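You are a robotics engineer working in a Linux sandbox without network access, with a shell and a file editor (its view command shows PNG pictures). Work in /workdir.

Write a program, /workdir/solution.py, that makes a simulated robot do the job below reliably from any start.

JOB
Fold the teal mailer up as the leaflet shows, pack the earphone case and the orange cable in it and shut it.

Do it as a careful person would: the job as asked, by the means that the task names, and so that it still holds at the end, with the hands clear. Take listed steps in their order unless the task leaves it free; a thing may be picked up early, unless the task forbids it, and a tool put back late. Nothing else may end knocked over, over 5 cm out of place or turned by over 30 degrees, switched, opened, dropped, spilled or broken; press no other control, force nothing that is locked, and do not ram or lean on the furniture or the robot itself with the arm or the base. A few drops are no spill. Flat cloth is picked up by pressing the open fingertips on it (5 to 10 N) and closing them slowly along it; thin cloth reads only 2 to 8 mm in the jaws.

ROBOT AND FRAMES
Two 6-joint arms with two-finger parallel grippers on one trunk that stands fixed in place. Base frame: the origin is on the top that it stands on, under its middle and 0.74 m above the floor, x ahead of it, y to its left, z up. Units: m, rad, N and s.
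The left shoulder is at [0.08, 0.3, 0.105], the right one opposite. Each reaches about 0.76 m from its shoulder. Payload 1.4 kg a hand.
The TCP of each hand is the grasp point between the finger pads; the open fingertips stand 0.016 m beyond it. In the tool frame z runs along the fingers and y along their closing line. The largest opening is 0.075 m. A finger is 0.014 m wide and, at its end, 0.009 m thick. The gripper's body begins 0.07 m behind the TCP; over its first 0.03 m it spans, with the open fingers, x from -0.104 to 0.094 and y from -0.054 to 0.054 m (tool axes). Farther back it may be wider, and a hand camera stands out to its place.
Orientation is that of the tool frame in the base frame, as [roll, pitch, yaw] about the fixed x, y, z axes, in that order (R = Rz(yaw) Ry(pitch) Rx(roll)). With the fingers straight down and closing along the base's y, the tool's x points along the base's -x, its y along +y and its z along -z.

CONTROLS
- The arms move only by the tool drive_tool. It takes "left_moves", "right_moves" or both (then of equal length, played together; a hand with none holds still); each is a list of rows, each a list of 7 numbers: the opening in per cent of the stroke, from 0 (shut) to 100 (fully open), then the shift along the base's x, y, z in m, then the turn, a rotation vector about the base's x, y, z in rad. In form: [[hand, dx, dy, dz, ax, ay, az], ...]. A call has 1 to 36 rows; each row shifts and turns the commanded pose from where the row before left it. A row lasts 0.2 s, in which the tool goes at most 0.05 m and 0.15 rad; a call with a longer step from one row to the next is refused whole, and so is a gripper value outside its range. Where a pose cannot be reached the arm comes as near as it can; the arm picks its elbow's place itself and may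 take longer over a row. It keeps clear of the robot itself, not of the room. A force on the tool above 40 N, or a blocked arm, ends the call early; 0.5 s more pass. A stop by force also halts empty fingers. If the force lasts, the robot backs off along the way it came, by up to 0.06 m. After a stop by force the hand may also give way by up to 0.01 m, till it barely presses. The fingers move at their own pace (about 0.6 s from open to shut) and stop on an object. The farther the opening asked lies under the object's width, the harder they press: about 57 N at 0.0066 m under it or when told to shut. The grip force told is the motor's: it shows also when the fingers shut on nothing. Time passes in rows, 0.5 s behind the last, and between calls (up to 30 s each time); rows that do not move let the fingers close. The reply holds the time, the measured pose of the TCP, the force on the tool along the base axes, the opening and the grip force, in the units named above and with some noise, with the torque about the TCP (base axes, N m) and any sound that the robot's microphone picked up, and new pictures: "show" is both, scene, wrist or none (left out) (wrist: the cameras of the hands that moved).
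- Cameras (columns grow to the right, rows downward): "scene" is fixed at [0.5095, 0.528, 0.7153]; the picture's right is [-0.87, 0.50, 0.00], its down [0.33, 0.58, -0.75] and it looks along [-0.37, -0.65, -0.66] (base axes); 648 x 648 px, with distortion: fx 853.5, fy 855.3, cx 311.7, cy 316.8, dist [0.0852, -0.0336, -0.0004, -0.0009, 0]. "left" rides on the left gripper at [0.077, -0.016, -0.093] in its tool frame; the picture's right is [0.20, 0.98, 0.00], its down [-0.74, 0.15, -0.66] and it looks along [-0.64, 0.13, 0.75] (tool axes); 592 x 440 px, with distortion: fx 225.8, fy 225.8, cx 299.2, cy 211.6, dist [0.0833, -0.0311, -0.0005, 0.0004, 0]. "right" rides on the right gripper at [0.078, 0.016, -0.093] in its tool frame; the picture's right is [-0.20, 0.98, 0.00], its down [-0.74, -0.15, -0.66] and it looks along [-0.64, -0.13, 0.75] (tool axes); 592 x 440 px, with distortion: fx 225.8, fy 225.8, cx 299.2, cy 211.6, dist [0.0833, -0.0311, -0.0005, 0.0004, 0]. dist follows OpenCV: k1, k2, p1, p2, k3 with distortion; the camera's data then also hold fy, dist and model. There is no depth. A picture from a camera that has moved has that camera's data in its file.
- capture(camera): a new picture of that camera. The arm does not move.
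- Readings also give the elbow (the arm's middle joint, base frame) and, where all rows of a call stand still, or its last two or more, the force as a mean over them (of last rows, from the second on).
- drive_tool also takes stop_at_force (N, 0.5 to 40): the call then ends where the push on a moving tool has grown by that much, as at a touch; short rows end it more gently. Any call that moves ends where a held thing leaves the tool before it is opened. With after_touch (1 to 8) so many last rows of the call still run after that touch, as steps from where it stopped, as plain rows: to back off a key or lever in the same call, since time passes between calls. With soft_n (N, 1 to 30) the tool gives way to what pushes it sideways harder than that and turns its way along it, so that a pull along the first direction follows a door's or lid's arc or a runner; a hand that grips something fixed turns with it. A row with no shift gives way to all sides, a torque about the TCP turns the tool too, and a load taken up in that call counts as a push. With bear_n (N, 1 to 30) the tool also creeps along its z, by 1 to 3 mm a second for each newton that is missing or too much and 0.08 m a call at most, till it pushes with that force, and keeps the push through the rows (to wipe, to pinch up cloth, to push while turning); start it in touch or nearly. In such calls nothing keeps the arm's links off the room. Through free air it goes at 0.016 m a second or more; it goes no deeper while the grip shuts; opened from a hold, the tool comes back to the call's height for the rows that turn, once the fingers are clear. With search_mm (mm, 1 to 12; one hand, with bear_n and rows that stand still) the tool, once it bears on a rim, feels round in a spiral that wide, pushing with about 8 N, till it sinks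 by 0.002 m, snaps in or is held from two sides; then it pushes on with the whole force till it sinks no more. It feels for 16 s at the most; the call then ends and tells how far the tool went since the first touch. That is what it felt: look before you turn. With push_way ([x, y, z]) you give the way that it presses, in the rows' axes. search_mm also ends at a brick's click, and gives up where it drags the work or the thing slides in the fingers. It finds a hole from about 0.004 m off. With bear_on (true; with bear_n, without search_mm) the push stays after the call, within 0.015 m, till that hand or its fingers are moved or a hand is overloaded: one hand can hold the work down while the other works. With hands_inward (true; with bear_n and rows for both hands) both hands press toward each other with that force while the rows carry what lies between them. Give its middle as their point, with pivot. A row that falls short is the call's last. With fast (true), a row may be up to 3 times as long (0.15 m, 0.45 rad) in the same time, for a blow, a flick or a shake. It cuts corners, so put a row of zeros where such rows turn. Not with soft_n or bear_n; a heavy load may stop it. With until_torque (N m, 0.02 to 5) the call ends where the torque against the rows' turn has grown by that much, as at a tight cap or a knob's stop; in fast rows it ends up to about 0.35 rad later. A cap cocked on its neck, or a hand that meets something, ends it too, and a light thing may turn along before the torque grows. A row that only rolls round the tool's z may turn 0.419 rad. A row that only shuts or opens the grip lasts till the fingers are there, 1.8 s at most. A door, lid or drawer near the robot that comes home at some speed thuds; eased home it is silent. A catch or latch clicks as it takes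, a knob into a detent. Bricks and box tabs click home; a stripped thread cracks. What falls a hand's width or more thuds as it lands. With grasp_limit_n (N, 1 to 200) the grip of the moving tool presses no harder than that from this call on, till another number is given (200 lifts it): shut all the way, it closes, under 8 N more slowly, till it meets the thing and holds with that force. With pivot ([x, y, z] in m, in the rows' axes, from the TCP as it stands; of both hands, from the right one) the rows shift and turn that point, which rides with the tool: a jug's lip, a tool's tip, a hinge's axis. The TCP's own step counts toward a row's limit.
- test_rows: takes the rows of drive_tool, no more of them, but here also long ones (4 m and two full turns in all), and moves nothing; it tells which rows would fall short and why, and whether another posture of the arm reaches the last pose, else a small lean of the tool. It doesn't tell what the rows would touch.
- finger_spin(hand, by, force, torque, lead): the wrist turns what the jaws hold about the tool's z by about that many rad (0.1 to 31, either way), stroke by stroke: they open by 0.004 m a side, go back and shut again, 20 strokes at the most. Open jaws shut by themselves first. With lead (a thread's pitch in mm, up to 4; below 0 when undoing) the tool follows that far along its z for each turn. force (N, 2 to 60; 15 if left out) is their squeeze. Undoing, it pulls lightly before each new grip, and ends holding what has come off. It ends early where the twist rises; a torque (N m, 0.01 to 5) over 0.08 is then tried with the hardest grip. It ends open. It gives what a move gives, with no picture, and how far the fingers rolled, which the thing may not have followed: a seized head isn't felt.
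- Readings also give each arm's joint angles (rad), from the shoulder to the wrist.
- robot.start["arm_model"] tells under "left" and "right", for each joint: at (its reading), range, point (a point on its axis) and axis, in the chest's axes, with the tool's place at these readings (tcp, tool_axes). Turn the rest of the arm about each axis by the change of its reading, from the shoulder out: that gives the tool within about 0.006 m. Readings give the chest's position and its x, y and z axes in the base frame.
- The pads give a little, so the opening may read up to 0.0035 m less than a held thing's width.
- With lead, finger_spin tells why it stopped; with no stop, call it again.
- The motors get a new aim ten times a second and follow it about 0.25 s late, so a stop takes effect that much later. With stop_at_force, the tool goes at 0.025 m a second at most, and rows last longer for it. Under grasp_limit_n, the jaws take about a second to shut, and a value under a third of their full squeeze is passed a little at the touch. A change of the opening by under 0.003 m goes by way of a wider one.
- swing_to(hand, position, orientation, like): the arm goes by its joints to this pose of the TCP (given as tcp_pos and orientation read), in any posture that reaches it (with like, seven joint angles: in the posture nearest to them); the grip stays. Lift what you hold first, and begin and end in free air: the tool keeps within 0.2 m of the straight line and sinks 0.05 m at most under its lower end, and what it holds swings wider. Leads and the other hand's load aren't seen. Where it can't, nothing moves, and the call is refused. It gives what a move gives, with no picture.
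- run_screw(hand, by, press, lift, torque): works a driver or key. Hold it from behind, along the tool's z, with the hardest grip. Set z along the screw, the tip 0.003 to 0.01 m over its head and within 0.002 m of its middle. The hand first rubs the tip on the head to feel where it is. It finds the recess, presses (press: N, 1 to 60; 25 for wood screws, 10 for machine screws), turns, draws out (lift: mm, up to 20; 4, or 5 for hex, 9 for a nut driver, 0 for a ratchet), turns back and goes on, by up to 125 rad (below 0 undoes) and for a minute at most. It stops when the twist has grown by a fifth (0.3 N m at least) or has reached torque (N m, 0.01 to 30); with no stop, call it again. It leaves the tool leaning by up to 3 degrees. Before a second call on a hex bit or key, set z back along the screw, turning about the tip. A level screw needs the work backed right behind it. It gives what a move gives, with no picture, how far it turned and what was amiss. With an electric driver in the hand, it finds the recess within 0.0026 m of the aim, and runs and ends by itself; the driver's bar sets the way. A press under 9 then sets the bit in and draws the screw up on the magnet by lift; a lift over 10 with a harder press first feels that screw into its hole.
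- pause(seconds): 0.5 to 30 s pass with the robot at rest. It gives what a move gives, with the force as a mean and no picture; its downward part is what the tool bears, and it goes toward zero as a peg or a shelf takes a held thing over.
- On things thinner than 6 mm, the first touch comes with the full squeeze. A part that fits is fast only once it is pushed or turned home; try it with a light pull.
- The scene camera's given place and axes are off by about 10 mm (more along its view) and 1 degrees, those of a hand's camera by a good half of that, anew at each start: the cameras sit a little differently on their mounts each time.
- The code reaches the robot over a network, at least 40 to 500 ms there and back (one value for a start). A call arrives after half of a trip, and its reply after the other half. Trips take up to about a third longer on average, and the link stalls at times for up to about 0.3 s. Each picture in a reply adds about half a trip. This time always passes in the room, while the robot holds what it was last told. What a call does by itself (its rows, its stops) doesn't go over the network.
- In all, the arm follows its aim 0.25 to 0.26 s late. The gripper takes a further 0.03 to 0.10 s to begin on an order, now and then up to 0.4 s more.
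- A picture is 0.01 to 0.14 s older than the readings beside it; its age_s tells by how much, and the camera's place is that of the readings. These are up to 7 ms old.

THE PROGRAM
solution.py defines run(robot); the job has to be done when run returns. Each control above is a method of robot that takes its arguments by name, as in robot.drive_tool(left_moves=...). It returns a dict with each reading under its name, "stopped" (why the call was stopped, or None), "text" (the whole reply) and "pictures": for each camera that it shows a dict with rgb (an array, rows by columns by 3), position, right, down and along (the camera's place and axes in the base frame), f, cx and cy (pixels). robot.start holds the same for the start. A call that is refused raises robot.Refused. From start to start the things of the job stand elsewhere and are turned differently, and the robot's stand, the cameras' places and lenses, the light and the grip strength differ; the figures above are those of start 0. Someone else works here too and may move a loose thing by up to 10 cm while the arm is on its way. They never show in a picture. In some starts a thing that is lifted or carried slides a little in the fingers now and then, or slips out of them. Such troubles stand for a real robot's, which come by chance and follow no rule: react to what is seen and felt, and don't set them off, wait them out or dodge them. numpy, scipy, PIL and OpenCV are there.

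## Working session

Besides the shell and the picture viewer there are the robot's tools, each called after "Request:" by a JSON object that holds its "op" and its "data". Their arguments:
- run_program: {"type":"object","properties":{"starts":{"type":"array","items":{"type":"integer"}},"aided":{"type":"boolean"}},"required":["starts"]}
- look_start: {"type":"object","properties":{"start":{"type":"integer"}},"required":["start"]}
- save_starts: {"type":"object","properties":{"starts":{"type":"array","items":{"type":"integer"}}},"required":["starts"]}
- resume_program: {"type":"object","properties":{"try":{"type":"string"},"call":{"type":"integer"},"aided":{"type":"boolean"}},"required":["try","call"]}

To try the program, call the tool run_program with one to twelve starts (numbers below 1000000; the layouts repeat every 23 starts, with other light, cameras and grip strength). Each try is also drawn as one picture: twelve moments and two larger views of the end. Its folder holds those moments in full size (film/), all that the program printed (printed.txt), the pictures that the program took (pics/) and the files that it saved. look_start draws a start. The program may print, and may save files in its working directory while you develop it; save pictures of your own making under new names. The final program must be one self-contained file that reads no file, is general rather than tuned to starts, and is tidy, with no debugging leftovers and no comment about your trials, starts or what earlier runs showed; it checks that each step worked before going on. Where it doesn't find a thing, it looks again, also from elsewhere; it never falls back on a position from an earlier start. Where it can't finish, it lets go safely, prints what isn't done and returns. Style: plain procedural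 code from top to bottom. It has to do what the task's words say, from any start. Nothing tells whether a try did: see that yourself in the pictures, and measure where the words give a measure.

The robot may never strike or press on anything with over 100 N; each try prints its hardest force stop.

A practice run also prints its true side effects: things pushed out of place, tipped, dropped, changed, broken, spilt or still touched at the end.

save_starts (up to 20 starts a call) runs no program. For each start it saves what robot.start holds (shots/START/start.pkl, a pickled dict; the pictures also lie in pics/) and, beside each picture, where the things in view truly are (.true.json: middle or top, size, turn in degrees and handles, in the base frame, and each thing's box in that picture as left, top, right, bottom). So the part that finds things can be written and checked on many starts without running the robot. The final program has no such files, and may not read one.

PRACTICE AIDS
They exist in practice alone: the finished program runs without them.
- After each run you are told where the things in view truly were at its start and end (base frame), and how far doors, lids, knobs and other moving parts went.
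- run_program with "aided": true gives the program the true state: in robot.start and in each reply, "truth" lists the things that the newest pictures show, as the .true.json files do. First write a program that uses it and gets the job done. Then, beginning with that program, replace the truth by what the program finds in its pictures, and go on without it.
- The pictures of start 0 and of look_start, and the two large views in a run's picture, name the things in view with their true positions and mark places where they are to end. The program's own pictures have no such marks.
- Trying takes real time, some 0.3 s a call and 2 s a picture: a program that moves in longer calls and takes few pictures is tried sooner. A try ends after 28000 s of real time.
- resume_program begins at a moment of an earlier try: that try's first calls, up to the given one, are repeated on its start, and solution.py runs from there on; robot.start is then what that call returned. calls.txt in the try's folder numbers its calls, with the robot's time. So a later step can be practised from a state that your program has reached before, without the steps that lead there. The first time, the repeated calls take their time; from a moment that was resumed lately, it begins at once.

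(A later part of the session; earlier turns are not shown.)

```bash
cd /workdir; cat src/y_run.py; cat src/a_core.py
```

```text
# ---------------------------------------------------------------- the job

JOB = [('finding the mailer', find_blank),
       ('clearing the way', park_case),
       ("laying the mailer at the table's edge", calibrate_at_edge),
       ('lifting the lid', lift_lid),
       ('raising the back wall', raise_back),
       ('raising the front wall', raise_front),
       ('setting the back wall upright', set_back),
       ('folding in the left ears', fold_ears, 1),
       ('folding in the right ears', fold_ears, -1),
       ('rolling the left wall', roll_side, 1),
       ('rolling the right wall', roll_side, -1),
       ('squaring the box', centre),
       ('packing the earphone case', pack, 'earphone case', 13, 32),
       ('packing the orange cable', pack, 'orange cable', -26, 14),
       ('shutting the lid', close_lid)]


def regroup():
    """After a setback: take the hands away and see afresh how things stand."""
    withdraw()
    S['views'] = take(1, -1, 0)
    if 'edge' in S:
        survey(S['views'])
        if S['edge'] - S['place'][0] < 60 or angle('back') > 30:
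            move(both(watch))
            look()


def attempt(words, step, *arguments):
    """Whether the step works out within a few tries."""
    for setbacks in range(5):
        try:
            if setbacks:
                regroup()
            settle()
            step(*arguments)
            return True
        except Trouble as trouble:
            print(f'Trouble in {words}: {trouble}')
    return False


def run(robot):
    begin(robot)
    for number, step in enumerate(JOB):
        if not attempt(*step):
            with suppress(Trouble):
                withdraw()
            print('Not done:', ', '.join(words for words, *_ in JOB[number:]))
            return
    move(both(aside))
    print('The mailer is folded, packed and shut.')
"""Fold the teal mailer, pack the earphone case and the orange cable in it, and shut it.

Units are mm, degrees and N; only joint angles are in rad. A side s is 1 for the left and
-1 for the right. The mailer's frame has its origin under the middle of the bottom panel,
u toward the front wall, v to the left and z up. Poses are written for the left hand and
mirrored for the right one.
"""
import re
from contextlib import suppress

import cv2
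import numpy as np
from scipy.spatial.transform import Rotation

NAME = {1: 'left', -1: 'right', 0: 'scene'}
JOINTS = [0, 1, 3, 4, 5, 6]                      # the six joints among the seven readings
STIFFNESS = np.array([80, 80, 80, 10, 10, 10.])  # of the joints, N m per rad
TIP = 18                                         # from the TCP to the shut fingertips
OPEN = 75
DOWN = np.diag([-1., 1., -1.])
X, Y, Z = np.eye(3)
S = {}                                           # all that is known of the robot and the work


class Trouble(Exception):
    """A step did not work out."""


def require(condition, otherwise):
    if not condition:
        raise Trouble(otherwise)


# ---------------------------------------------------------------- geometry

def turn(axis, degrees):
    return Rotation.from_rotvec(np.radians(degrees) * np.asarray(axis, float)).as_matrix()


def frame(rotation, origin):
    out = np.eye(4)
    out[:3, :3], out[:3, 3] = rotation, origin
    return out


def carried(frames, points):
    """The points as moved by one 4x4 frame, or each by its own."""
    return np.einsum('...ij,...j->...i', frames[..., :3, :3], points) + frames[..., :3, 3]


def turn_between(a, b):
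    return Rotation.from_matrix(b[:3, :3] @ a[:3, :3].T).as_rotvec()


def linkage(points, axes, parents, angles, root=np.eye(4)):
    """The frames of hinged parts at these angles (rad), and the twist of each hinge."""
    frames = np.tile(np.eye(4), (len(axes), 1, 1))
    frames[:, :3, :3] = Rotation.from_rotvec(axes * angles[:, None]).as_matrix()
    frames[:, :3, 3] = points - carried(frames, points)
    for i, parent in enumerate(parents):
        frames[i] = (frames[parent] if parent >= 0 else root) @ frames[i]
    axes = np.einsum('kij,kj->ki', frames[:, :3, :3], axes)
    return frames, np.c_[np.cross(carried(frames, points), axes), axes]


# ---------------------------------------------------------------- the mailer's blank

def cut_blank():
    """(name, side) -> (parent, hinge point, hinge axis, outline) of each panel, lying flat."""
    def oblong(u0, u1, v0, v1):
        return [(u0, v0), (u1, v0), (u1, v1), (u0, v1)]

    def both_sides(half):
        return half + [(u, -v) for u, v in half[::-1] if v]

    panels = {
        ('bottom', 0): (None, (0, 0), Z, oblong(-56.5, 56.5, -93.3, 93.3)),
        ('front', 0): (('bottom', 0), (56.5, 0), -Y,
                       both_sides([(56.5, 90), (118.7, 90), (118.7, 11), (111, 8), (108, 0)])),
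        ('back', 0): (('bottom', 0), (-56.5, 0), Y, oblong(-119.2, -56.5, -90, 90)),
        ('lid', 0): (('back', 0), (-119.2, 0), Y, oblong(-229.1, -119.2, -82, 82)),
        ('tuck', 0): (('lid', 0), (-229.1, 0), Y,
                      both_sides([(-229.1, 77), (-268, 76), (-280, 71), (-285, 58)]))}
    ear = [(58.5, 90), (116, 90), (114.5, 118), (101, 142), (62.5, 142), (58.5, 138)]
    wing = [(-121, 82), (-124, 95), (-131, 108), (-146, 123), (-168, 135), (-203, 135), (-222, 82)]
    for s in (1, -1):
        for name, parent, hinge, outline in (
                ('front ear', ('front', 0), 90, ear),
                ('back ear', ('back', 0), 90, [(-u, v) for u, v in ear]),
                ('outer', ('bottom', 0), 93.3, oblong(-57, 57, 93.3, 156.3)),
                ('top', ('outer', s), 156.3, oblong(-53.5, 53.5, 156.3, 163.2)),
                ('inner', ('top', s), 163.2, [(-53, 163.2), (53, 163.2), (50, 224), (-50, 224)]),
                ('wing', ('lid', 0), 82, wing)):
            panels[name, s] = (parent, (0, s * hinge), s * X, [(u, s * v) for u, v in outline])
    return panels


CARD = 3.0
PANELS = cut_blank()
KEYS = list(PANELS)
PARENTS = [KEYS.index(p[0]) if p[0] else -1 for p in PANELS.values()]
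HINGE_POINTS = np.array([(*p[1], CARD / 2) for p in PANELS.values()])
HINGE_AXES = np.array([p[2] for p in PANELS.values()])


def index(name, s=1):
    return KEYS.index((name, 0) if (name, 0) in PANELS else (name.replace('_', ' '), s))


def mailer_frame(place):
    return frame(turn(Z, place[2]), (place[0], place[1], 0))


def folded(angles, place=(0, 0, 0)):
    return linkage(HINGE_POINTS, HINGE_AXES, PARENTS, np.radians(angles), mailer_frame(place))


def on(panel, u, v, off=0, **angles):
    """Where the blank's point (u, v), off outside the panel, lies once the creases stand at
    these angles; and the way that folds the panel further."""
    all_angles = np.zeros(len(KEYS))
    for name, angle in angles.items():
        all_angles[index(name)] = angle
    part = folded(all_angles)[0][index(panel)]
    return carried(part, np.array([u, v, -off], float)), part[:3, 2]


# ---------------------------------------------------------------- the arms

def begin(robot):
    S.clear()
    hand = [2.5] * 6 + [3, 3, 5, 0.6, 0.6, 0.6]  # how far its joints and its camera's mount may be off
    S.update(robot=robot, reply=robot.start, arm={}, sent={}, goal={}, posture={}, adrift=set(), clicks=0, latched=set(),
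             place=np.array([250., 0, 0]), angles=np.zeros(len(KEYS)), errors={s: np.zeros(12) for s in NAME},
             certainty=np.diag(np.array(hand + hand + [1] * 6 + [10, 10, 20, 1, 1, 1]) ** -2.))
    chest = np.array(robot.start['chest position'])
    for s in (1, -1):
        model = robot.start['arm_model'][NAME[s]]
        axes = np.array(model['axis'])[JOINTS]
        tool = Rotation.from_matrix(np.array(model['tool_axes']).T).as_matrix()
        S['arm'][s] = dict(at=np.array(model['at'])[JOINTS], limits=np.array(model['range'])[JOINTS],
                           points=1000 * (np.array(model['point'])[JOINTS] + chest),
                           axes=axes / np.linalg.norm(axes, axis=1)[:, None],
                           tips=frame(tool, 1000 * (model['tcp'] + chest) + TIP * tool[:, 2]))
        S['sent'][s] = read_tcp(s)
        take_stock(s)


def call(control, **arguments):
    try:
        S['reply'] = getattr(S['robot'], control)(**arguments)
    except S['robot'].Refused as refusal:
        lose_track((1, -1))
        raise Trouble(f'the robot refused: {refusal}') from None
    S['clicks'] += (S['reply'].get('heard') or '').count('click')


def forward(s, q):
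    """The frame of the fingertips at joint angles q, the joints' twists and the links' frames."""
    arm = S['arm'][s]
    links, twists = linkage(arm['points'], arm['axes'], range(-1, 5), q - arm['at'])
    return links[-1] @ arm['tips'], twists, links


def inverse(s, pose, q):
    """Joint angles near q that reach the pose; at a joint's limit the place goes before the turn."""
    low, high = (S['arm'][s]['limits'] + [0.02, -0.02]).T + joint_errors(s)
    for _ in range(40):
        tips, twists, _ = forward(s, q)
        miss = np.r_[pose[:3, 3] - tips[:3, 3], 40 * turn_between(tips, pose)]
        slopes = np.c_[twists[:, :3] + np.cross(twists[:, 3:], tips[:3, 3]), 40 * twists[:, 3:]]
        for _ in range(2):
            step = np.linalg.solve(slopes @ slopes.T + np.eye(6), slopes @ miss)
            slopes[((q <= low) & (step < 0)) | ((q >= high) & (step > 0))] = 0
        q = np.clip(q + step * min(1, 0.3 / (np.abs(step).max() + 1e-9)), low, high)
        if np.abs(step).max() < 5e-4:
            break
    return q


def joint_errors(s):
    """By how much the joints truly stand beyond their readings, as the cameras have shown."""
    return np.radians(S['errors'][s][:6])


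def read_joints(s):
    return np.array(S['reply'][NAME[s] + '_joint angles'])[JOINTS]


def read_tcp(s):
    return frame(Rotation.from_euler('xyz', S['reply'][NAME[s] + '_orientation']).as_matrix(),
                 1000 * np.array(S['reply'][NAME[s] + '_tcp_pos']))


def read_width(s):
    return 1000 * S['reply'][NAME[s] + '_gripper_width']


def fingertips(s):
    return forward(s, read_joints(s) + joint_errors(s))[0]


def take_stock(s):
    """Make the hand's goal the pose in which it stands."""
    S['posture'][s] = read_joints(s) + joint_errors(s)
    S['goal'][s] = (fingertips(s), min(OPEN, read_width(s)), np.zeros(3))


def lose_track(hands):
    """After a stop, the hands are told to be about where they stand."""
    S['sent'].update({s: read_tcp(s) for s in hands})
    S['adrift'].update(hands)


def command(s, q, force):
    """The TCP pose to ask for so that the soft joints stand at q while the fingertips push."""
    tips, twists, _ = forward(s, q)
    torque = twists @ np.r_[force, np.cross(tips[:3, 3], force)] / 1000
    asked = np.clip(q + torque / STIFFNESS - joint_errors(s), *(S['arm'][s]['limits'] + [0.015, -0.015]).T)
    return forward(s, asked)[0] @ frame(np.eye(3), -TIP * Z)


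def blend(a, b, share):
    rotation = Rotation.from_rotvec(share * turn_between(a, b)).as_matrix() @ a[:3, :3]
    return frame(rotation, a[:3, 3] + share * (b[:3, 3] - a[:3, 3]))


def plan(steps, speed):
    """One entry a row: side -> (TCP pose to ask for, opening)."""
    path = []
    for step in steps:
        hands = [s for s in (1, -1) if s in step]
        rows = step.get('rows', 1)
        for s in hands:
            (a, _, push_a), (b, _, push_b) = S['goal'][s], step[s]
            way = np.linalg.norm(b[:3, 3] - a[:3, 3] + 2.5 * (push_b - push_a))
            rows = max(rows, way / step.get('speed', speed), np.linalg.norm(turn_between(a, b)) / 0.13)
        rows = int(np.ceil(rows))
        for share in np.arange(1, rows + 1) / rows:
            path.append({})
            for s in hands:
                (a, _, push_a), (b, width, push_b) = S['goal'][s], step[s]
                S['posture'][s] = inverse(s, blend(a, b, share), S['posture'][s])
                path[-1][s] = command(s, S['posture'][s], push_a + share * (push_b - push_a)), width
        S['goal'].update({s: step[s] for s in hands})
    return path


def send(path, hands, options):
    """Drive as much of the path as fits into one call; returns the entry that each row serves."""
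    rows, serves = {s: [] for s in hands}, []
    for i, entry in enumerate(path):
        shift = {s: np.r_[(entry[s][0][:3, 3] - S['sent'][s][:3, 3]) / 1000,
                          turn_between(S['sent'][s], entry[s][0])] for s in hands}
        longest = 0.048 if i else 0.02
        n = 1 + int(max(max(np.linalg.norm(d[:3]) / longest, np.linalg.norm(d[3:]) / 0.148)
                        for d in shift.values()))
        if len(serves) + n > 36:
            break
        serves += [i] * n
        for s in hands:
            rows[s] += [[float(entry[s][1]) / OPEN * 100, *map(float, shift[s] / n)]] * n
            S['sent'][s] = entry[s][0]
    require(serves, 'a hand is far from where it should be')
    call('drive_tool', **{NAME[s] + '_moves': rows[s] for s in hands}, **options)
    return serves


def move(*steps, speed=40, **options):
    """Lead the hands through the steps, at most speed mm a row.

    A step maps sides to goals, and may give its own 'speed' or a least number of 'rows'."""
    entry = {s: (S['sent'][s], S['goal'][s][1]) for s in (1, -1)}
    hands = [s for s in (1, -1) if any(s in step for step in steps)]
    path = [entry := entry | row for row in plan(steps, speed)]
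    setbacks = 0
    while path:
        serves = send(path, hands, options)
        stopped = S['reply']['stopped']
        short = [line for line in S['reply']['text'].split('\n') if 'out of reach' in line]
        if not stopped and not short:
            path = path[serves[-1] + 1:]
            continue
        hands = [1, -1] if stopped else hands
        lose_track(hands)
        why = stopped or short[0]
        setbacks += 3 if stopped and 'held thing' not in stopped else 1
        if setbacks > 5:
            for s in hands:
                take_stock(s)
            raise Trouble(why)
        row = int((re.findall(r'row (\d+)', why) or [1])[0])
        path = path[serves[min(row, len(serves)) - 1] + (not stopped):]


def insist(*steps, until=lambda: False):
    """Take the steps one by one, asking each time for what the soft joints have given way."""
    lags = {s: np.zeros(6) for s in (1, -1)}
    for step in steps:
        move({s: (frame(Rotation.from_rotvec(lags[s][3:]).as_matrix() @ pose[:3, :3], pose[:3, 3] + lags[s][:3]), *rest)
              for s, (pose, *rest) in step.items()}, speed=10)
        for s, (pose, _, _) in step.items():
            miss = np.r_[pose[:3, 3] - fingertips(s)[:3, 3], turn_between(fingertips(s), pose)]
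            lags[s] = np.clip(lags[s] + 0.7 * miss, *np.outer([-1, 1], [35, 35, 35, 0.2, 0.2, 0.2]))
        if until():
            break


def settle():
    """Find out where the hands that were stopped are told to be: in free air, midway between
    where they come to rest from one side and from the other."""
    while S['adrift']:
        s, rests = S['adrift'].pop(), []
        pose, width, _ = S['goal'][s]
        for way in (15, -15):
            move(*[goal(s, pose[:3, 3] + shift, pose[:3, :3], width) for shift in (way, 0)], speed=15)
            rests.append(read_tcp(s))
        S['sent'][s] = blend(*rests, 0.5)


def wait(seconds):
    call('pause', seconds=seconds)


def lean(toward, tilt, yaw):
    """Fingers down at this yaw, then tilted so that the wrist goes toward that compass angle."""
    return turn(turn(Z, toward) @ Y, tilt) @ turn(Z, yaw) @ DOWN


def goal(s, point, rotation, width=0):
    """A step that puts the fingertips at a point of the base frame."""
    return {s: (frame(rotation, point), width, np.zeros(3))}


def at(s, point, rotation, width=0, pad=0, push=(0, 0, 0)):
    """A step in the mailer's frame: the spot pad aside from the middle between the fingertips
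    goes to the point and pushes there."""
    mirror, mailer = np.diag([1, s, 1, 1]), mailer_frame(S['place'])
    pose = frame(rotation, np.asarray(point) - pad * rotation[:, 1])
    force = (mailer @ mirror)[:3, :3] @ push
    return {s: (mailer @ mirror @ pose @ mirror, float(np.clip(width, 0, OPEN)), force)}


def slow(step, speed):
    return step | {'speed': speed}


def lasting(step, rows):
    return step | {'rows': rows}
```

```bash
cd /workdir; cat src/d_steps.py | sed -n 1,330p
```

```text
# ---------------------------------------------------------------- poses and moves that the steps share

def both(pose, *args):
    return pose(1, *args) | pose(-1, *args)


def watch(s):
    return at(s, (22, 172, 125), lean(90, 15, -90), OPEN)


def aside(s):
    return goal(s, (260, s * max(290, 260 + s * S['place'][1]), 140), lean(90 * s, 5, -70 * s), OPEN)


def ready(s, width=0):
    return at(s, (0, 200, 100), lean(90, 45, -50), width)


def along_wall(s, point, tilt, pitch, gap, width=None, push=(0, 0, 0)):
    """Jaws across a side wall; the inner pad's tip goes to the point while they are gap apart."""
    return at(s, point, turn(X, -tilt) @ turn(Y, pitch) @ DOWN, gap if width is None else width, -gap / 2, push)


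def sideways(s, point, width, pad=0, roll=0, tilt=61, toward=90, push=(0, 0, 0)):
    """The hand comes from the side with its jaws along u."""
    return at(s, point, turn(Y, roll) @ lean(toward, tilt, toward - 180), width, pad, push)


def spring(stiffness, degrees, arm):
    """The force that holds a crease of this stiffness (N m per rad) at an angle, at this arm."""
    return 1000 * stiffness * np.radians(0.46 * degrees + 5) * np.clip(degrees / 20, 0, 1) / arm


def press_down(pose, force, above=25):
    """Hold the card to the table; pose(z, force) gives the hand."""
    move(pose(above), slow(pose(2), 8), slow(pose(2, force), 8))


def push_home(s, step):
    """Push ever harder, until the fingertips have come to the step's goal."""
    pose, width, push = step[s]
    for share in (0.4, 0.7, 1, 1.3, 1.6):
        move(step | {s: (pose, width, share * push)}, speed=12)
        if (pose[:3, 3] - fingertips(s)[:3, 3]) @ push < 2 * np.linalg.norm(push):
            break


def shutting(pose):
    """Steps that shut the jaws gently; pose(width) gives the hand."""
    return [lasting(pose(34), 2)] + [pose(width) for width in (27, 21, 16, 11, 7, 4, 0, 0)]


def carry(target, hands, parts=5):
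    """Slide the mailer to a new place; hands() gives the poses that hold it."""
    start, steps = S['place'], []
    for share in np.arange(1, parts + 1) / parts:
        S['place'] = start + share * (np.array(target) - start)
        steps.append(hands())
    move(*steps, speed=10)


def working_place(y=0, yaw=0, x=305):
    return np.array([min(x, S['edge'] - 18), y, yaw])


def in_mailer(point):
    return carried(np.linalg.inv(mailer_frame(S['place'])), point)


def front_grip(s, width=0, z=22, v=None, u=57.5, force=0, against=0):
    return at(s, (u, S['hold'] if v is None else v, z), lean(82, 37, -90), width, push=(-against, 0, -force))


def check_unmoved():
    last = S['place']
    look()
    require(np.abs(S['place'] - last).max() < 15, 'the mailer has been moved')


def grip_front(s):
    """Take the front wall in the jaws, and bring the mailer back if it lies far out of the way."""
    S['hold'] = 45
    move(front_grip(s, OPEN, 115, 160), front_grip(s, OPEN, 95, 90), front_grip(s, OPEN, 85))
    check_unmoved()
    move(slow(front_grip(s, OPEN), 20), *shutting(lambda width: front_grip(s, width)))
    look(front=86)
    u, v, z = in_mailer(fingertips(s)[:3, 3])
    require(read_width(s) > 1.2 and abs(u - 60) < 12 and z < 40, 'the front wall is not in the jaws')
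    S['hold'] = s * v
    if (np.abs(S['place'] - working_place()) > (80, 65, 25)).any():
        move(aside(-s))
        carry(working_place(), lambda: front_grip(s))
        move(watch(-s))
        look()


def release_front(s):
    move(slow(front_grip(s), 12), *[front_grip(s, width) for width in (8, 15, 22, 30)],
         front_grip(s, 30, 90), front_grip(s, 30, 100, 130, 40))


def withdraw():
    """Let go, draw the hands back along their fingers and bring them aside."""
    def back(s, far, up):
        pose = poses[s]
        return goal(s, pose[:3, 3] - far * pose[:3, 2] + up * Z, pose[:3, :3], min(OPEN, widths[s] + 25))

    def outward(s):
        u, v, z = in_mailer(fingertips(s)[:3, 3])
        return at(s, (np.clip(u, -60, 40), max(s * v, 210), max(z, 110)), lean(90, 40, -60), min(OPEN, widths[s] + 25))

    for s in (1, -1):
        take_stock(s)
    poses, widths = {s: fingertips(s) for s in (1, -1)}, {s: read_width(s) for s in (1, -1)}
    busy = [s for s in (1, -1) if np.abs(in_mailer(poses[s][:3, 3])[1]) < 240 or poses[s][2, 3] < 60]
    for s in sorted(busy, key=lambda s: 1.2 < widths[s] < 8):  # a hand that holds the card lets go last
        with suppress(Trouble):
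            move(lasting(back(s, 0, 0), 4), back(s, 40, 3), back(s, 65, 25), speed=15, grasp_limit_n=200)
    for s in busy:
        with suppress(Trouble):
            move(outward(s), speed=25)
    move(both(aside), speed=25)


# ---------------------------------------------------------------- getting ready

def calibrate(postures, views):
    """Learn the errors of the joints and cameras from views of the flat blank."""
    for posture in postures:
        move(posture)
        views = views + take(1, -1)
    known = {key: S[key] for key in ('errors', 'certainty')}
    S['angles'] = np.zeros(len(KEYS))
    search(views[:3], S['place'], (15, 15, 6), (15, 15, 6))
    if fit(views, np.zeros(len(KEYS)), (45, 35, 25, 18, 12, 8, 5, 4, 4), learn=True) < 0.8:
        S.update(known)
        raise Trouble('the views of the flat mailer do not agree')
    S['edge_views'] += views
    front, left = (table_edge(S['edge_views'], axis) for axis in (0, 1))
    require(front < 500, "the table's front edge is not in sight")
    S.update({'edge': front, 'left edge': left})
    S['views'] = views
    for s in (1, -1):
        take_stock(s)


def find_blank():
    S.update(place=np.array([250., 0, 0]), edge_views=[])
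    move(both(lambda s: at(s, (0, 290, 150), lean(90, 5, -80), OPEN)))
    views = take(1, -1, 0)
    search(views, (220, -40, 0), (120, 220, 56), (20, 20, 8))
    found = S['place']
    S['place'] = np.array([max(found[0], 250), np.clip(found[1], -130, 100), 0])
    postures = [both(lambda s: at(s, (0, 160, 110), lean(90, 10, -70), OPEN)),
                both(lambda s: at(s, (10, 150, 90), lean(90, 35, -40), OPEN)),
                both(lambda s: at(s, (-10, 110, 100), DOWN, OPEN))]
    S['place'] = found
    calibrate(postures, views)


def peer(s, width=OPEN):
    """A pose from which the hand's camera sees into the box."""
    return at(s, (4, 25, 90), lean(90, 0, -90), width)


def find(thing):
    """Where the thing lies; the hands look round for it if need be."""
    def far(x, y):
        return [both(lambda s: goal(s, (x, s * y, 140), lean(90 * s, 5, -70 * s), OPEN))]

    tour = [far(260, 290), far(260, 420), far(300, 500), far(270, 220)]
    if len(S['latched']) == 2:
        tour.append([watch(1), peer(1)])
    while (seen := spot(thing, S['views'])) is None or seen[3] < 0.4:
        require(tour, f'the {thing} is not in sight')
        move(*tour.pop(0))
        S['views'] = take(1, -1, 0)
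    return seen


def reachable(s, steps):
    """Whether the hand can take these poses without meeting its limits or the robot."""
    rows, q, last = [], S['posture'][s], S['sent'][s]
    for step in steps:
        pose = step[s][0]
        q = inverse(s, pose, q)
        tips, asked = forward(s, q)[0], command(s, q, np.zeros(3))
        if np.linalg.norm(tips[:3, 3] - pose[:3, 3]) > 2 or np.linalg.norm(turn_between(tips, pose)) > 0.05:
            return False
        rows.append([100., *map(float, (asked[:3, 3] - last[:3, 3]) / 1000), *map(float, turn_between(last, asked))])
        last = asked
    return 'every row is in reach' in S['robot'].test_rows(**{NAME[s] + '_moves': rows})['text']


def over(s, place, rotation, z, width=OPEN):
    """The hand at height z over a thing, on a way in that leans half as much as the fingers."""
    way = Z - rotation[:, 2]
    return goal(s, np.r_[place[:2], 10] + (z - 10) * way / way[2], rotation, width)


def choose_grip(s, seen, grips):
    """The first of the grips, at the least tilt, that the hand can take with room to spare. A grip
    is (the hand's turn against the thing's length, the yaw that the hand should be near)."""
    to_base = S['arm'][s]['points'][0, :2] - seen[:2]
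    nearer = seen[:2] + 14 * to_base / np.linalg.norm(to_base)
    for against, near in grips:
        yaw = (seen[2] + against - near + 90) % 180 - 90 + near
        for rotation in (lean(yaw, tilt, yaw) for tilt in (0, 12, 25, 38)):
            if reachable(s, [over(s, seen, rotation, z) for z in (70, 35, 4)] + [over(s, nearer, rotation, 2)]):
                return against, rotation
    raise Trouble('no grip is in reach')


def pick_up(thing, s, grips):
    """Take the thing with hand s; returns where it lay, the grip's turn and the hand's rotation."""
    seen = find(thing)
    for _ in range(4):
        against, rotation = choose_grip(s, seen, grips)
        move(over(s, seen, rotation, 70))
        last, S['views'] = seen, take(s)
        seen = find(thing)
        if np.hypot(*(seen - last)[:2]) < 6 and abs((seen[2] - last[2] + 90) % 180 - 90) < 8:
            break
    else:
        raise Trouble(f'the {thing} does not lie still')
    move(over(s, seen, rotation, 30), slow(over(s, seen, rotation, 4), 10))
    move(lasting(over(s, seen, rotation, 4, 0), 5), grasp_limit_n=30)
    move(over(s, seen, rotation, 70, 0), speed=20)
    check_hold(thing, s)
    return seen, against, rotation


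def holds(thing, s):
    return read_width(s) > 0.35 * SIZES[thing][1]


def check_hold(thing, s):
    require(holds(thing, s), f'the {thing} is not in the hand')


def put_down(s, place, rotation):
    move(over(s, place, rotation, 70, 0), over(s, place, rotation, 20, 0), slow(over(s, place, rotation, 3, 0), 8), speed=30)
    move(lasting(over(s, place, rotation, 3), 4), slow(over(s, place, rotation, 70), 20), grasp_limit_n=200)


def park_case():
    """Set the case down where the mailer does not pass and the left hand can take it later."""
    def parked(x, y, yaw, _):
        return y < 0 or (x > 190 and y > 275 and abs(yaw % 180 - 90) < 30)

    if parked(*find('earphone case')):
        return
    _, against, rotation = pick_up('earphone case', 1, [(0, -60), (90, 0)])
    heading = np.degrees(np.arctan2(-rotation[1, 0], -rotation[0, 0]))
    put_down(1, (228, 305), turn(Z, against - 80 - heading) @ rotation)
    S['views'] = take(1)
    require(parked(*find('earphone case')), "the earphone case lies in the mailer's way")


def drag(route):
    """Take the blank by the rims of its front ears and slide it from place to place."""
    def beside(v, z):
        return both(lambda s: at(s, (82, v, z), tilts[s]))

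    def skimming(s, v):
        """The finger barely touches the table, and dips once it is past the edge."""
        past = carried(mailer_frame(S['place']), np.array([82., s * v, 0]))[0] - S['edge']
        return at(s, (82, v, max(floors[s] - np.interp(past, (38, 54), (2.5, 7)), -12)), tilts[s])

    def clear_of_shoulder(s):
        u, v = [82, 168] - in_mailer(S['arm'][s]['points'][0])[:2] * [1, s]
        return lean(np.degrees(np.arctan2(v, u)), np.interp(np.hypot(u, v), (130, 190, 420, 500), (25, 0, 0, -18)), 0)

    for _ in range(4):
        last, tilts = S['place'], {s: clear_of_shoulder(s) for s in (1, -1)}
        move(beside(168, 70))
        look()
        if np.abs(S['place'] - last).max() < 10:
            break
    move(beside(168, 25), slow(beside(168, -12), 8))
    floors = {s: fingertips(s)[2, 3] for s in (1, -1)}
    move(beside(168, 4), both(skimming, 160), both(skimming, 132), speed=8)
    if abs(np.linalg.norm((fingertips(1) - fingertips(-1))[:3, 3]) - 298) < 14:
        for target in route:
            carry(target + 0.04 * (target - S['place']) * X, lambda: both(skimming, 132))
    move(both(skimming, 170), beside(170, 70), speed=20)
    look()


def way_to_edge():
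    """The places at which the blank lies with its front wall over the table's edge. A short table needs three: the lid
    only comes up well ahead of the trunk, the side flap has to get round the case, and the right hand needs room."""
    x = S['edge']
    return np.array([(x - 17, 32, 0)] if x > 338 else [(349, 32, 0), (343, 138, 0), (x - 12, 138, 0)])


def bring_to(route):
    for _ in range(4):
        if (np.abs(S['place'] - route[-1]) < (6, 14, 3.5)).all():
            return
        drag(route[np.abs(route - S['place'])[:, 1].argmin():])
    raise Trouble("the mailer does not come to the table's edge")


def calibrate_at_edge():
    bring_to(way_to_edge()[:1])
    calibrate([both(lambda s: at(s, (-40, 110, 110), DOWN, OPEN)),
               both(lambda s: along_wall(s, (0, 110, 70), 30, 22, 50)),
               both(lambda s: at(s, (-30, 200, 70), lean(90, 50, -30), OPEN)),
               both(lambda s: at(s, (0, 150, 60), lean(90, 37, -90), OPEN)),
               both(ready, OPEN)], S['views'][-3:])
    move(both(watch))


# ---------------------------------------------------------------- the front and back walls

def across_lid(point, tilt, roll, push=(0, 0, 0), toward=90):
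    """The right hand, wide open, with the pad of its lower finger at the point."""
    return at(-1, point, lean(toward, tilt, toward - 90 + roll), OPEN, 37, push)


def under_lid(degrees, arm, v, tilt, roll, off, stiffness=0.5):
    point, way = on('back', -56.5 - arm, v, off, back=degrees)
    return across_lid(point, tilt, roll, way * spring(stiffness, degrees, arm))


def beside_lid(degrees):
    """The way by which the right hand comes to the half raised lid."""
```

```bash
cd /workdir; cat src/c_find.py; ls runs | tail -15; ls runs/107_start200; ls runs/107_start200/pics | tail -30
```

```text
def judge(views, starts, doubt):
    """Fit the mailer to the views; returns how well they agree with it then, up to 1."""
    covered = match(views, starts, doubt)
    return min(covered, fit(views, doubt, (12, 8, 5, 4, 4)))


def survey(views):
    """Seek the mailer all round its last place, with every crease in doubt that is not latched."""
    doubt = np.array([1. if s in S['latched'] and name != 'wing' else 15 for name, s in KEYS])
    doubt[0] = 0
    last = np.r_[S['place'], S['angles']]
    search(views, S['place'], (110, 110, 30), (10, 10, 6))
    require(judge(views, [last, np.r_[S['place'], S['angles']]], doubt) > 0.45, 'the mailer is not seen lying as it should')


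def interpret(views, side, expected):
    before = np.r_[S['place'], S['angles']]
    doubt = np.array([15. if name == 'wing' else 3 for name, _ in KEYS])
    doubt[0] = 0
    for name, degrees in expected.items():
        for s in [side] if side else [1, -1]:
            S['angles'][index(name, s)], doubt[index(name, s)] = degrees, 15
    if expected.get('tuck', 0) > 105:  # if it has slipped out of the jaws, it has sprung far back
        doubt[index('tuck')] = 50
    after = np.r_[S['place'], S['angles']]
    if judge(views, [after, (before + after) / 2, before] if expected else [after], doubt) < 0.62:
        S.update(place=after[:3], angles=after[3:])
        survey(views)


def look(side=0, **expected):
    """Look at the mailer from where the hands are. The creases named have been worked on and
    should stand at about these angles."""
    S['views'] = take(1, -1, 0)
    interpret(S['views'], side, expected)


def angle(name, s=1):
    return S['angles'][index(name, s)]


# ---------------------------------------------------------------- the table and the loose things

TABLE = np.moveaxis(np.mgrid[-60:480:2., -700:600:2.], 0, -1)
SIZES = {'earphone case': (62, 46, 20), 'orange cable': (102, 29, 19)}


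def from_above(view, image, z, outside=0):
    """The image as a map of the level plane at height z."""
    pixels, depths = project(view, camera(view)[0], np.dstack([TABLE, np.full(TABLE.shape[:2], z)]))
    return np.where(depths > 20, pick(image.astype(np.float32), pixels, outside), outside)


def table_edge(views, axis):
    """The x (axis 0) or y (axis 1) at which the table's pale top meets the wooden strip along its
    front or its left side; inf if that is not in sight."""
    def mapped(view, image):
        return np.moveaxis(from_above(view, image & (view['hidden'] == 0), 0), axis, 0) > 0.5

    cells, places = np.moveaxis(TABLE, axis, 0)[6:-6, :, [axis, 1 - axis]], []
    for view in views:
        red, green, _ = view['rgb']
        strip, top = mapped(view, red > 1.55 * green), mapped(view, (np.abs(np.log(red / green)) < 0.25) & (green > 70))
        meets = top[:-12] & top[3:-9] & ~strip[5:-7] & strip[6:-6] & strip[9:-3] & (np.abs(cells[..., 1]) < 340)
        places += [place - [1, 30] for place in cells[meets] if place[0] > 220]
    if len(places) < 30:
        return np.inf
    out, along = np.transpose(places)
    lines = [(np.median(out - slope * along), slope) for slope in np.arange(-0.08, 0.081, 0.005)]
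    return min(lines, key=lambda line: np.minimum(np.abs(out - line[0] - line[1] * along), 8).mean() + 5 * abs(line[1]))[0]


def spot(thing, views):
    """(x, y, yaw, share in sight) of the thing in the view that shows most of it, or None."""
    length, width, height = SIZES[thing]
    best = None
    for view in views:
        red, green, blue = view['rgb']
        warm, yellow = np.log(red / green), np.log(green / blue)
        top = TABLE[..., 0] < S['edge']
        if thing == 'earphone case':
            coloured = (yellow < -0.22) & (warm > 0.02) & (warm - yellow > 0.42)
        else:
            coloured = (warm > 0.33) & (yellow > 0.45) & (yellow > 0.7 * warm)
            top &= TABLE[..., 1] < S['left edge'] - 15  # the wooden strip has nearly the cable's colour
        layers = [cv2.morphologyEx(np.uint8(from_above(view, coloured, z) > 0.5), cv2.MORPH_CLOSE, np.ones((6, 6)))
                  for z in (0.3 * height, 0.75 * height)]
        count, labels = cv2.connectedComponents(cv2.morphologyEx(layers[0] & layers[1] & top, cv2.MORPH_OPEN, np.ones((3, 3))))
        for label in range(1, count):
            cells = TABLE[labels == label]
            (x, y), (a, b), yaw = cv2.minAreaRect(cells.astype(np.float32))
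            a, b, yaw = (a, b, yaw) if a > b else (b, a, yaw + 90)
            share = 4 * len(cells) / (length * width)
            slant = np.hypot(*(view['camera'][:2, 3] - (x, y))) / view['camera'][2, 3]
            worth = min(share, 0.7) - 0.1 * (view['side'] == 0) - slant / 25
            if share > 0.1 and a < 1.4 * length and b < width + 22 and slant < 2.5 and (not best or worth > best[0]):
                best = worth, np.array([x, y, yaw, share])
106_start133
106_start134
106_start155
107_start199
107_start200
107_start201
107_start202
107_start203
107_start204
107_start205
107_start206
107_start207
107_start208
107_start209
107_start210
calls.txt
film
film.png
pics
printed.txt
solution.py
445_left.json
445_left.png
446_right.json
446_right.png
447_scene.json
447_scene.png
464_left.json
464_left.png
465_right.json
465_right.png
466_scene.json
466_scene.png
481_left.json
481_left.png
482_right.json
482_right.png
483_scene.json
483_scene.png
495_left.json
495_left.png
496_right.json
496_right.png
497_scene.json
497_scene.png
505_left.json
505_left.png
506_right.json
506_right.png
507_scene.json
507_scene.png
```

```bash
cd /workdir; ls runs/107_start200/pics | grep png | awk -F_ '$1>=330' | tr '\n' ' '; echo; ls runs/107_start204/pics | grep png | awk -F_ '$1>=400' | tr '\n' ' '; echo; ls runs/107_start201/pics | grep png | awk -F_ '$1>=400' | tr '\n' ' '; cat /tmp/v3.py /tmp/v.py; head -5 runs/107_start200/calls.txt; cat runs/107_start201/printed.txt | tail -20
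```

```text
330_scene.png 335_left.png 336_right.png 337_scene.png 340_left.png 341_right.png 342_scene.png 345_left.png 346_right.png 347_scene.png 352_left.png 353_right.png 354_scene.png 357_left.png 358_right.png 359_scene.png 364_left.png 370_left.png 371_right.png 372_scene.png 379_left.png 382_left.png 383_right.png 384_scene.png 387_left.png 388_right.png 389_scene.png 394_right.png 400_left.png 401_right.png 402_scene.png 409_right.png 412_left.png 413_right.png 414_scene.png 417_left.png 418_right.png 419_scene.png 422_left.png 423_right.png 424_scene.png 445_left.png 446_right.png 447_scene.png 464_left.png 465_right.png 466_scene.png 481_left.png 482_right.png 483_scene.png 495_left.png 496_right.png 497_scene.png 505_left.png 506_right.png 507_scene.png 
400_left.png 401_right.png 402_scene.png 405_left.png 406_right.png 407_scene.png 412_right.png 418_left.png 419_right.png 420_scene.png 427_right.png 430_left.png 431_right.png 432_scene.png 435_left.png 436_right.png 437_scene.png 440_left.png 441_right.png 442_scene.png 463_left.png 464_right.png 465_scene.png 483_left.png 484_right.png 485_scene.png 499_left.png 500_right.png 501_scene.png 508_left.png 509_right.png 510_scene.png 513_left.png 514_right.png 515_scene.png 518_left.png 519_right.png 520_scene.png 527_left.png 528_right.png 529_scene.png 532_left.png 533_right.png 534_scene.png 537_left.png 538_right.png 539_scene.png 546_left.png 547_right.png 548_scene.png 551_left.png 552_right.png 553_scene.png 556_left.png 557_right.png 558_scene.png 565_left.png 566_right.png 567_scene.png 570_left.png 571_right.png 572_scene.png 
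403_left.png 406_left.png 407_right.png 408_scene.png 411_left.png 412_right.png 413_scene.png 419_right.png 425_left.png 426_right.png 427_scene.png 434_right.png 437_left.png 438_right.png 439_scene.png 442_left.png 443_right.png 444_scene.png 447_left.png 448_right.png 449_scene.png 471_left.png 472_right.png 473_scene.png 491_left.png 492_right.png 493_scene.png 512_left.png 513_right.png 514_scene.png 517_left.png 518_right.png 519_scene.png 526_left.png 527_right.png 528_scene.png 535_left.png 536_right.png 537_scene.png 540_left.png 541_right.png 542_scene.png 550_left.png 551_right.png 552_scene.png 555_left.png 556_right.png 557_scene.png 583_left.png 584_right.png 585_scene.png 601_left.png 602_right.png 603_scene.png 618_left.png 619_right.png 620_scene.png 637_left.png 638_right.png 639_scene.png 646_left.png 647_right.png 648_scene.png 651_left.png 652_right.png 653_scene.png 670_left.png 671_right.png 672_scene.png 675_left.png 676_right.png 677_scene.png exec(open('/workdir/dev/off.py').read())
L=load(sys.argv[1]); ims=[]; cams=[int(c) for c in sys.argv[3].split(',')]
idx=[int(i) for i in sys.argv[2].split(',')]
for i in idx:
    l=L[i]; print(l['n'],l['tag'])
    v=restore(l); p,a=true_of(l)
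    for w in v:
        if w['side'] in cams:
            im=plain(w); ims.append(crop(w,im,p,a,60) if w['side']==0 else im)
sheet(ims)
exec(open('/workdir/dev/off.py').read())
L=load(sys.argv[1]); ims=[]
for n in map(int,sys.argv[2].split(',')):
    l=min(L,key=lambda l:abs(l['n']-n)); print(l['n'],l['tag'])
    v=restore(l)
    p,a=true_of(l)
    for w in v:
        im=plain(w)
        ims.append(crop(w,im,p,a,60) if w['side']==0 else im)
sheet(ims)
1 3.1 s drive_tool
2 4.2 s pause
3 4.2 s capture
4 4.4 s capture
5 4.5 s capture
Trouble in shutting the lid: stopped in row 5 (left hand): the arm was blocked; the commanded pose is now the measured one
Trouble in shutting the lid: the mailer has been moved
Trouble in shutting the lid: the tuck flap does not bend
Trouble in shutting the lid: right hand out of reach, approached as far as the arm can: row 1 (row 1: the arm would meet the robot's body; short by 0.015 m and 0.14 rad)
Trouble in shutting the lid: right hand out of reach, approached as far as the arm can: row 1 (row 1: the arm would meet the robot's body; short by 0.015 m and 0.14 rad)
Not done: shutting the lid
```

```bash
cd /workdir; cat > /tmp/m.py <<'EOF'
import sys,glob,cv2,numpy as np
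run=sys.argv[1]; names=sys.argv[2].split(',')
ims=[]
for n in names:
    f=glob.glob(f'/workdir/runs/{run}/pics/{int(n):03d}_*.png')[0]
    im=cv2.imread(f)
    if 'scene' in f:
        im=im[100:560,20:640]
    im=cv2.resize(im,(592,440))
    cv2.putText(im,f.split('/')[-1],(5,20),0,0.6,(0,255,255),2)
    ims.append(im)
while len(ims)%3: ims.append(np.zeros_like(ims[0]))
cv2.imwrite('/tmp/m.png',np.vstack([np.hstack(ims[i:i+3]) for i in range(0,len(ims),3)]))
EOF
python3 /tmp/m.py 107_start200 379,382,384,409,412,413,417,418,419
```

```text
(no output)
```

View /tmp/m.png

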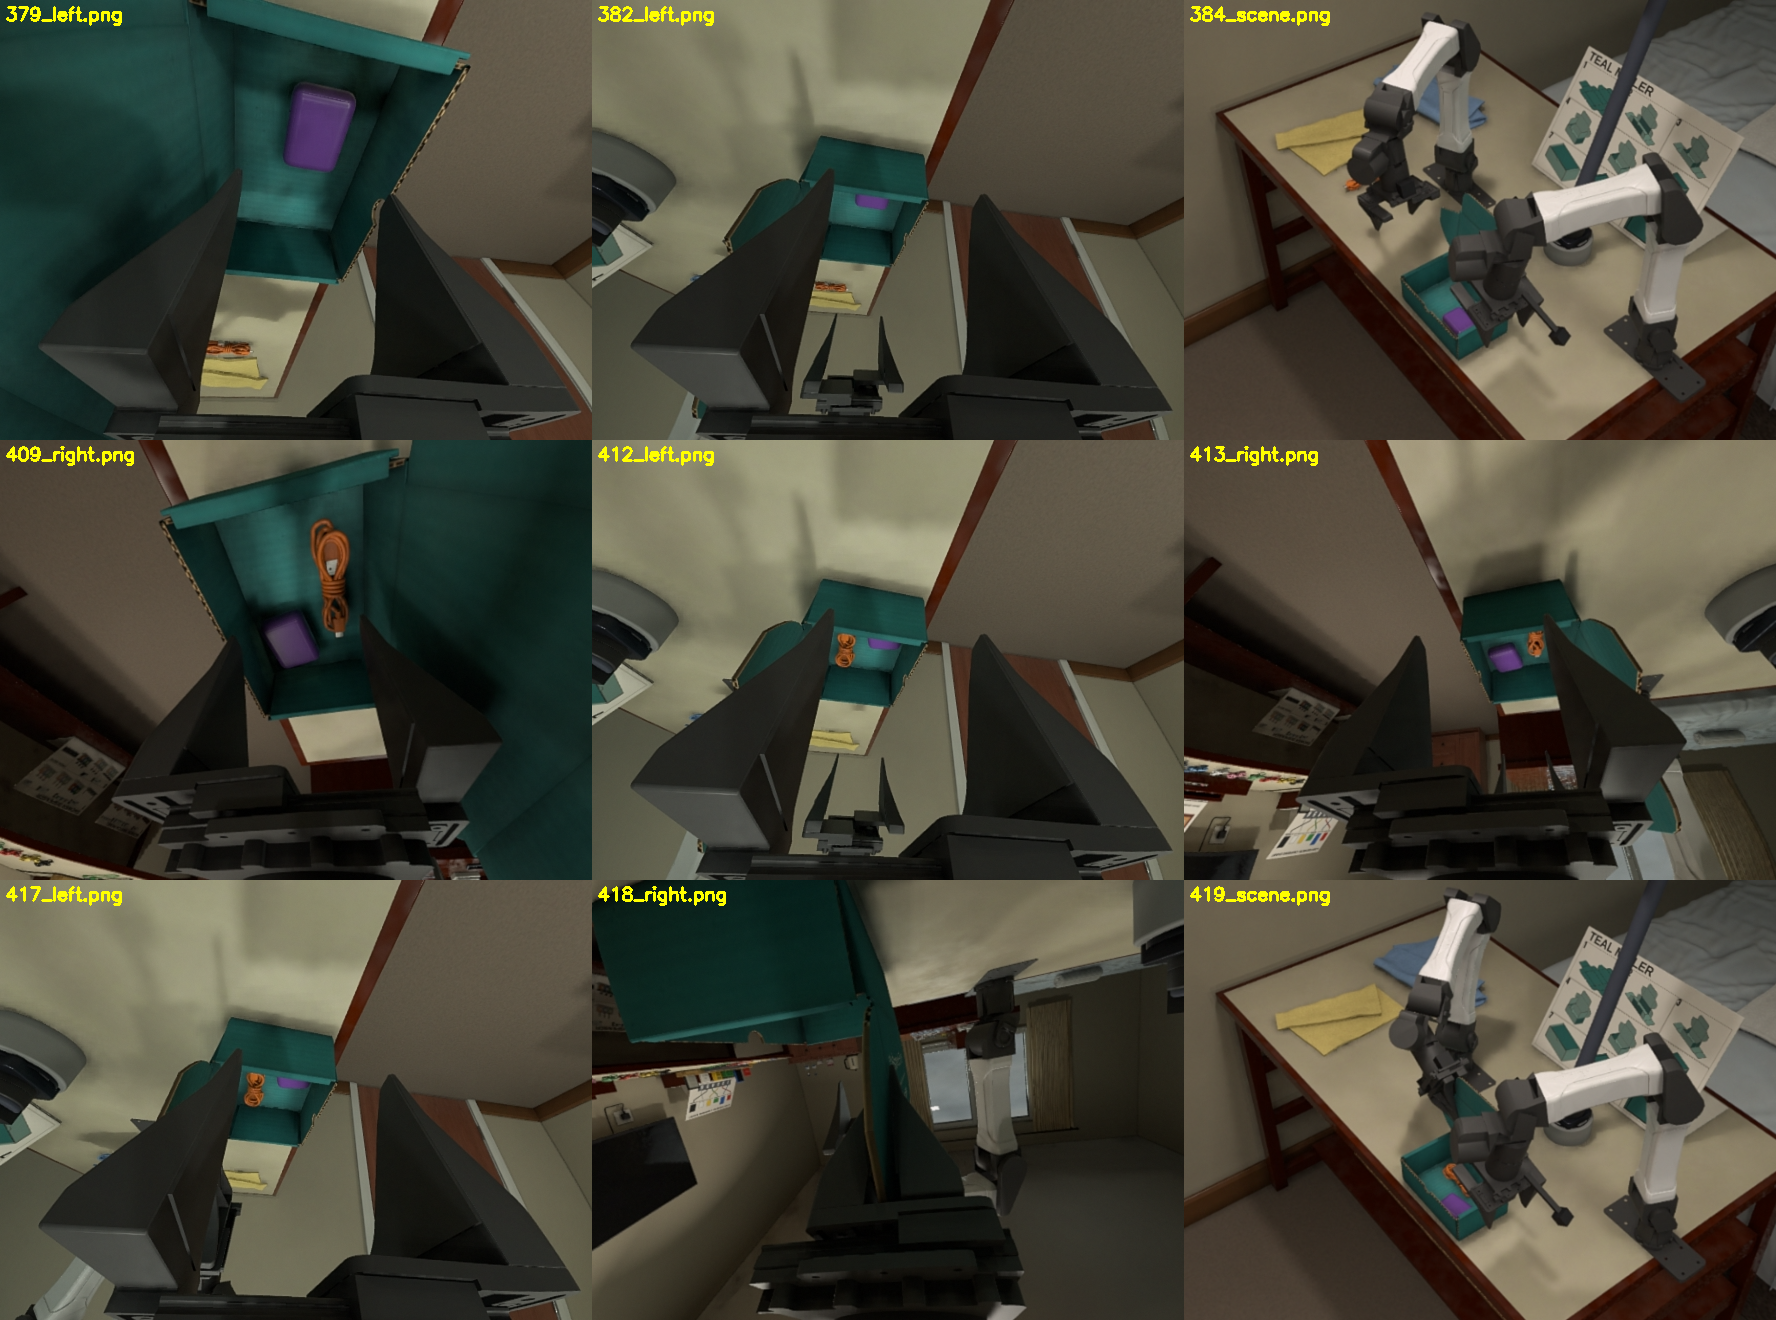

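```bash
cd /workdir; python3 /tmp/m.py 107_start200 481,482,483,495,496,497,505,506,507
```

```text
(no output)
```

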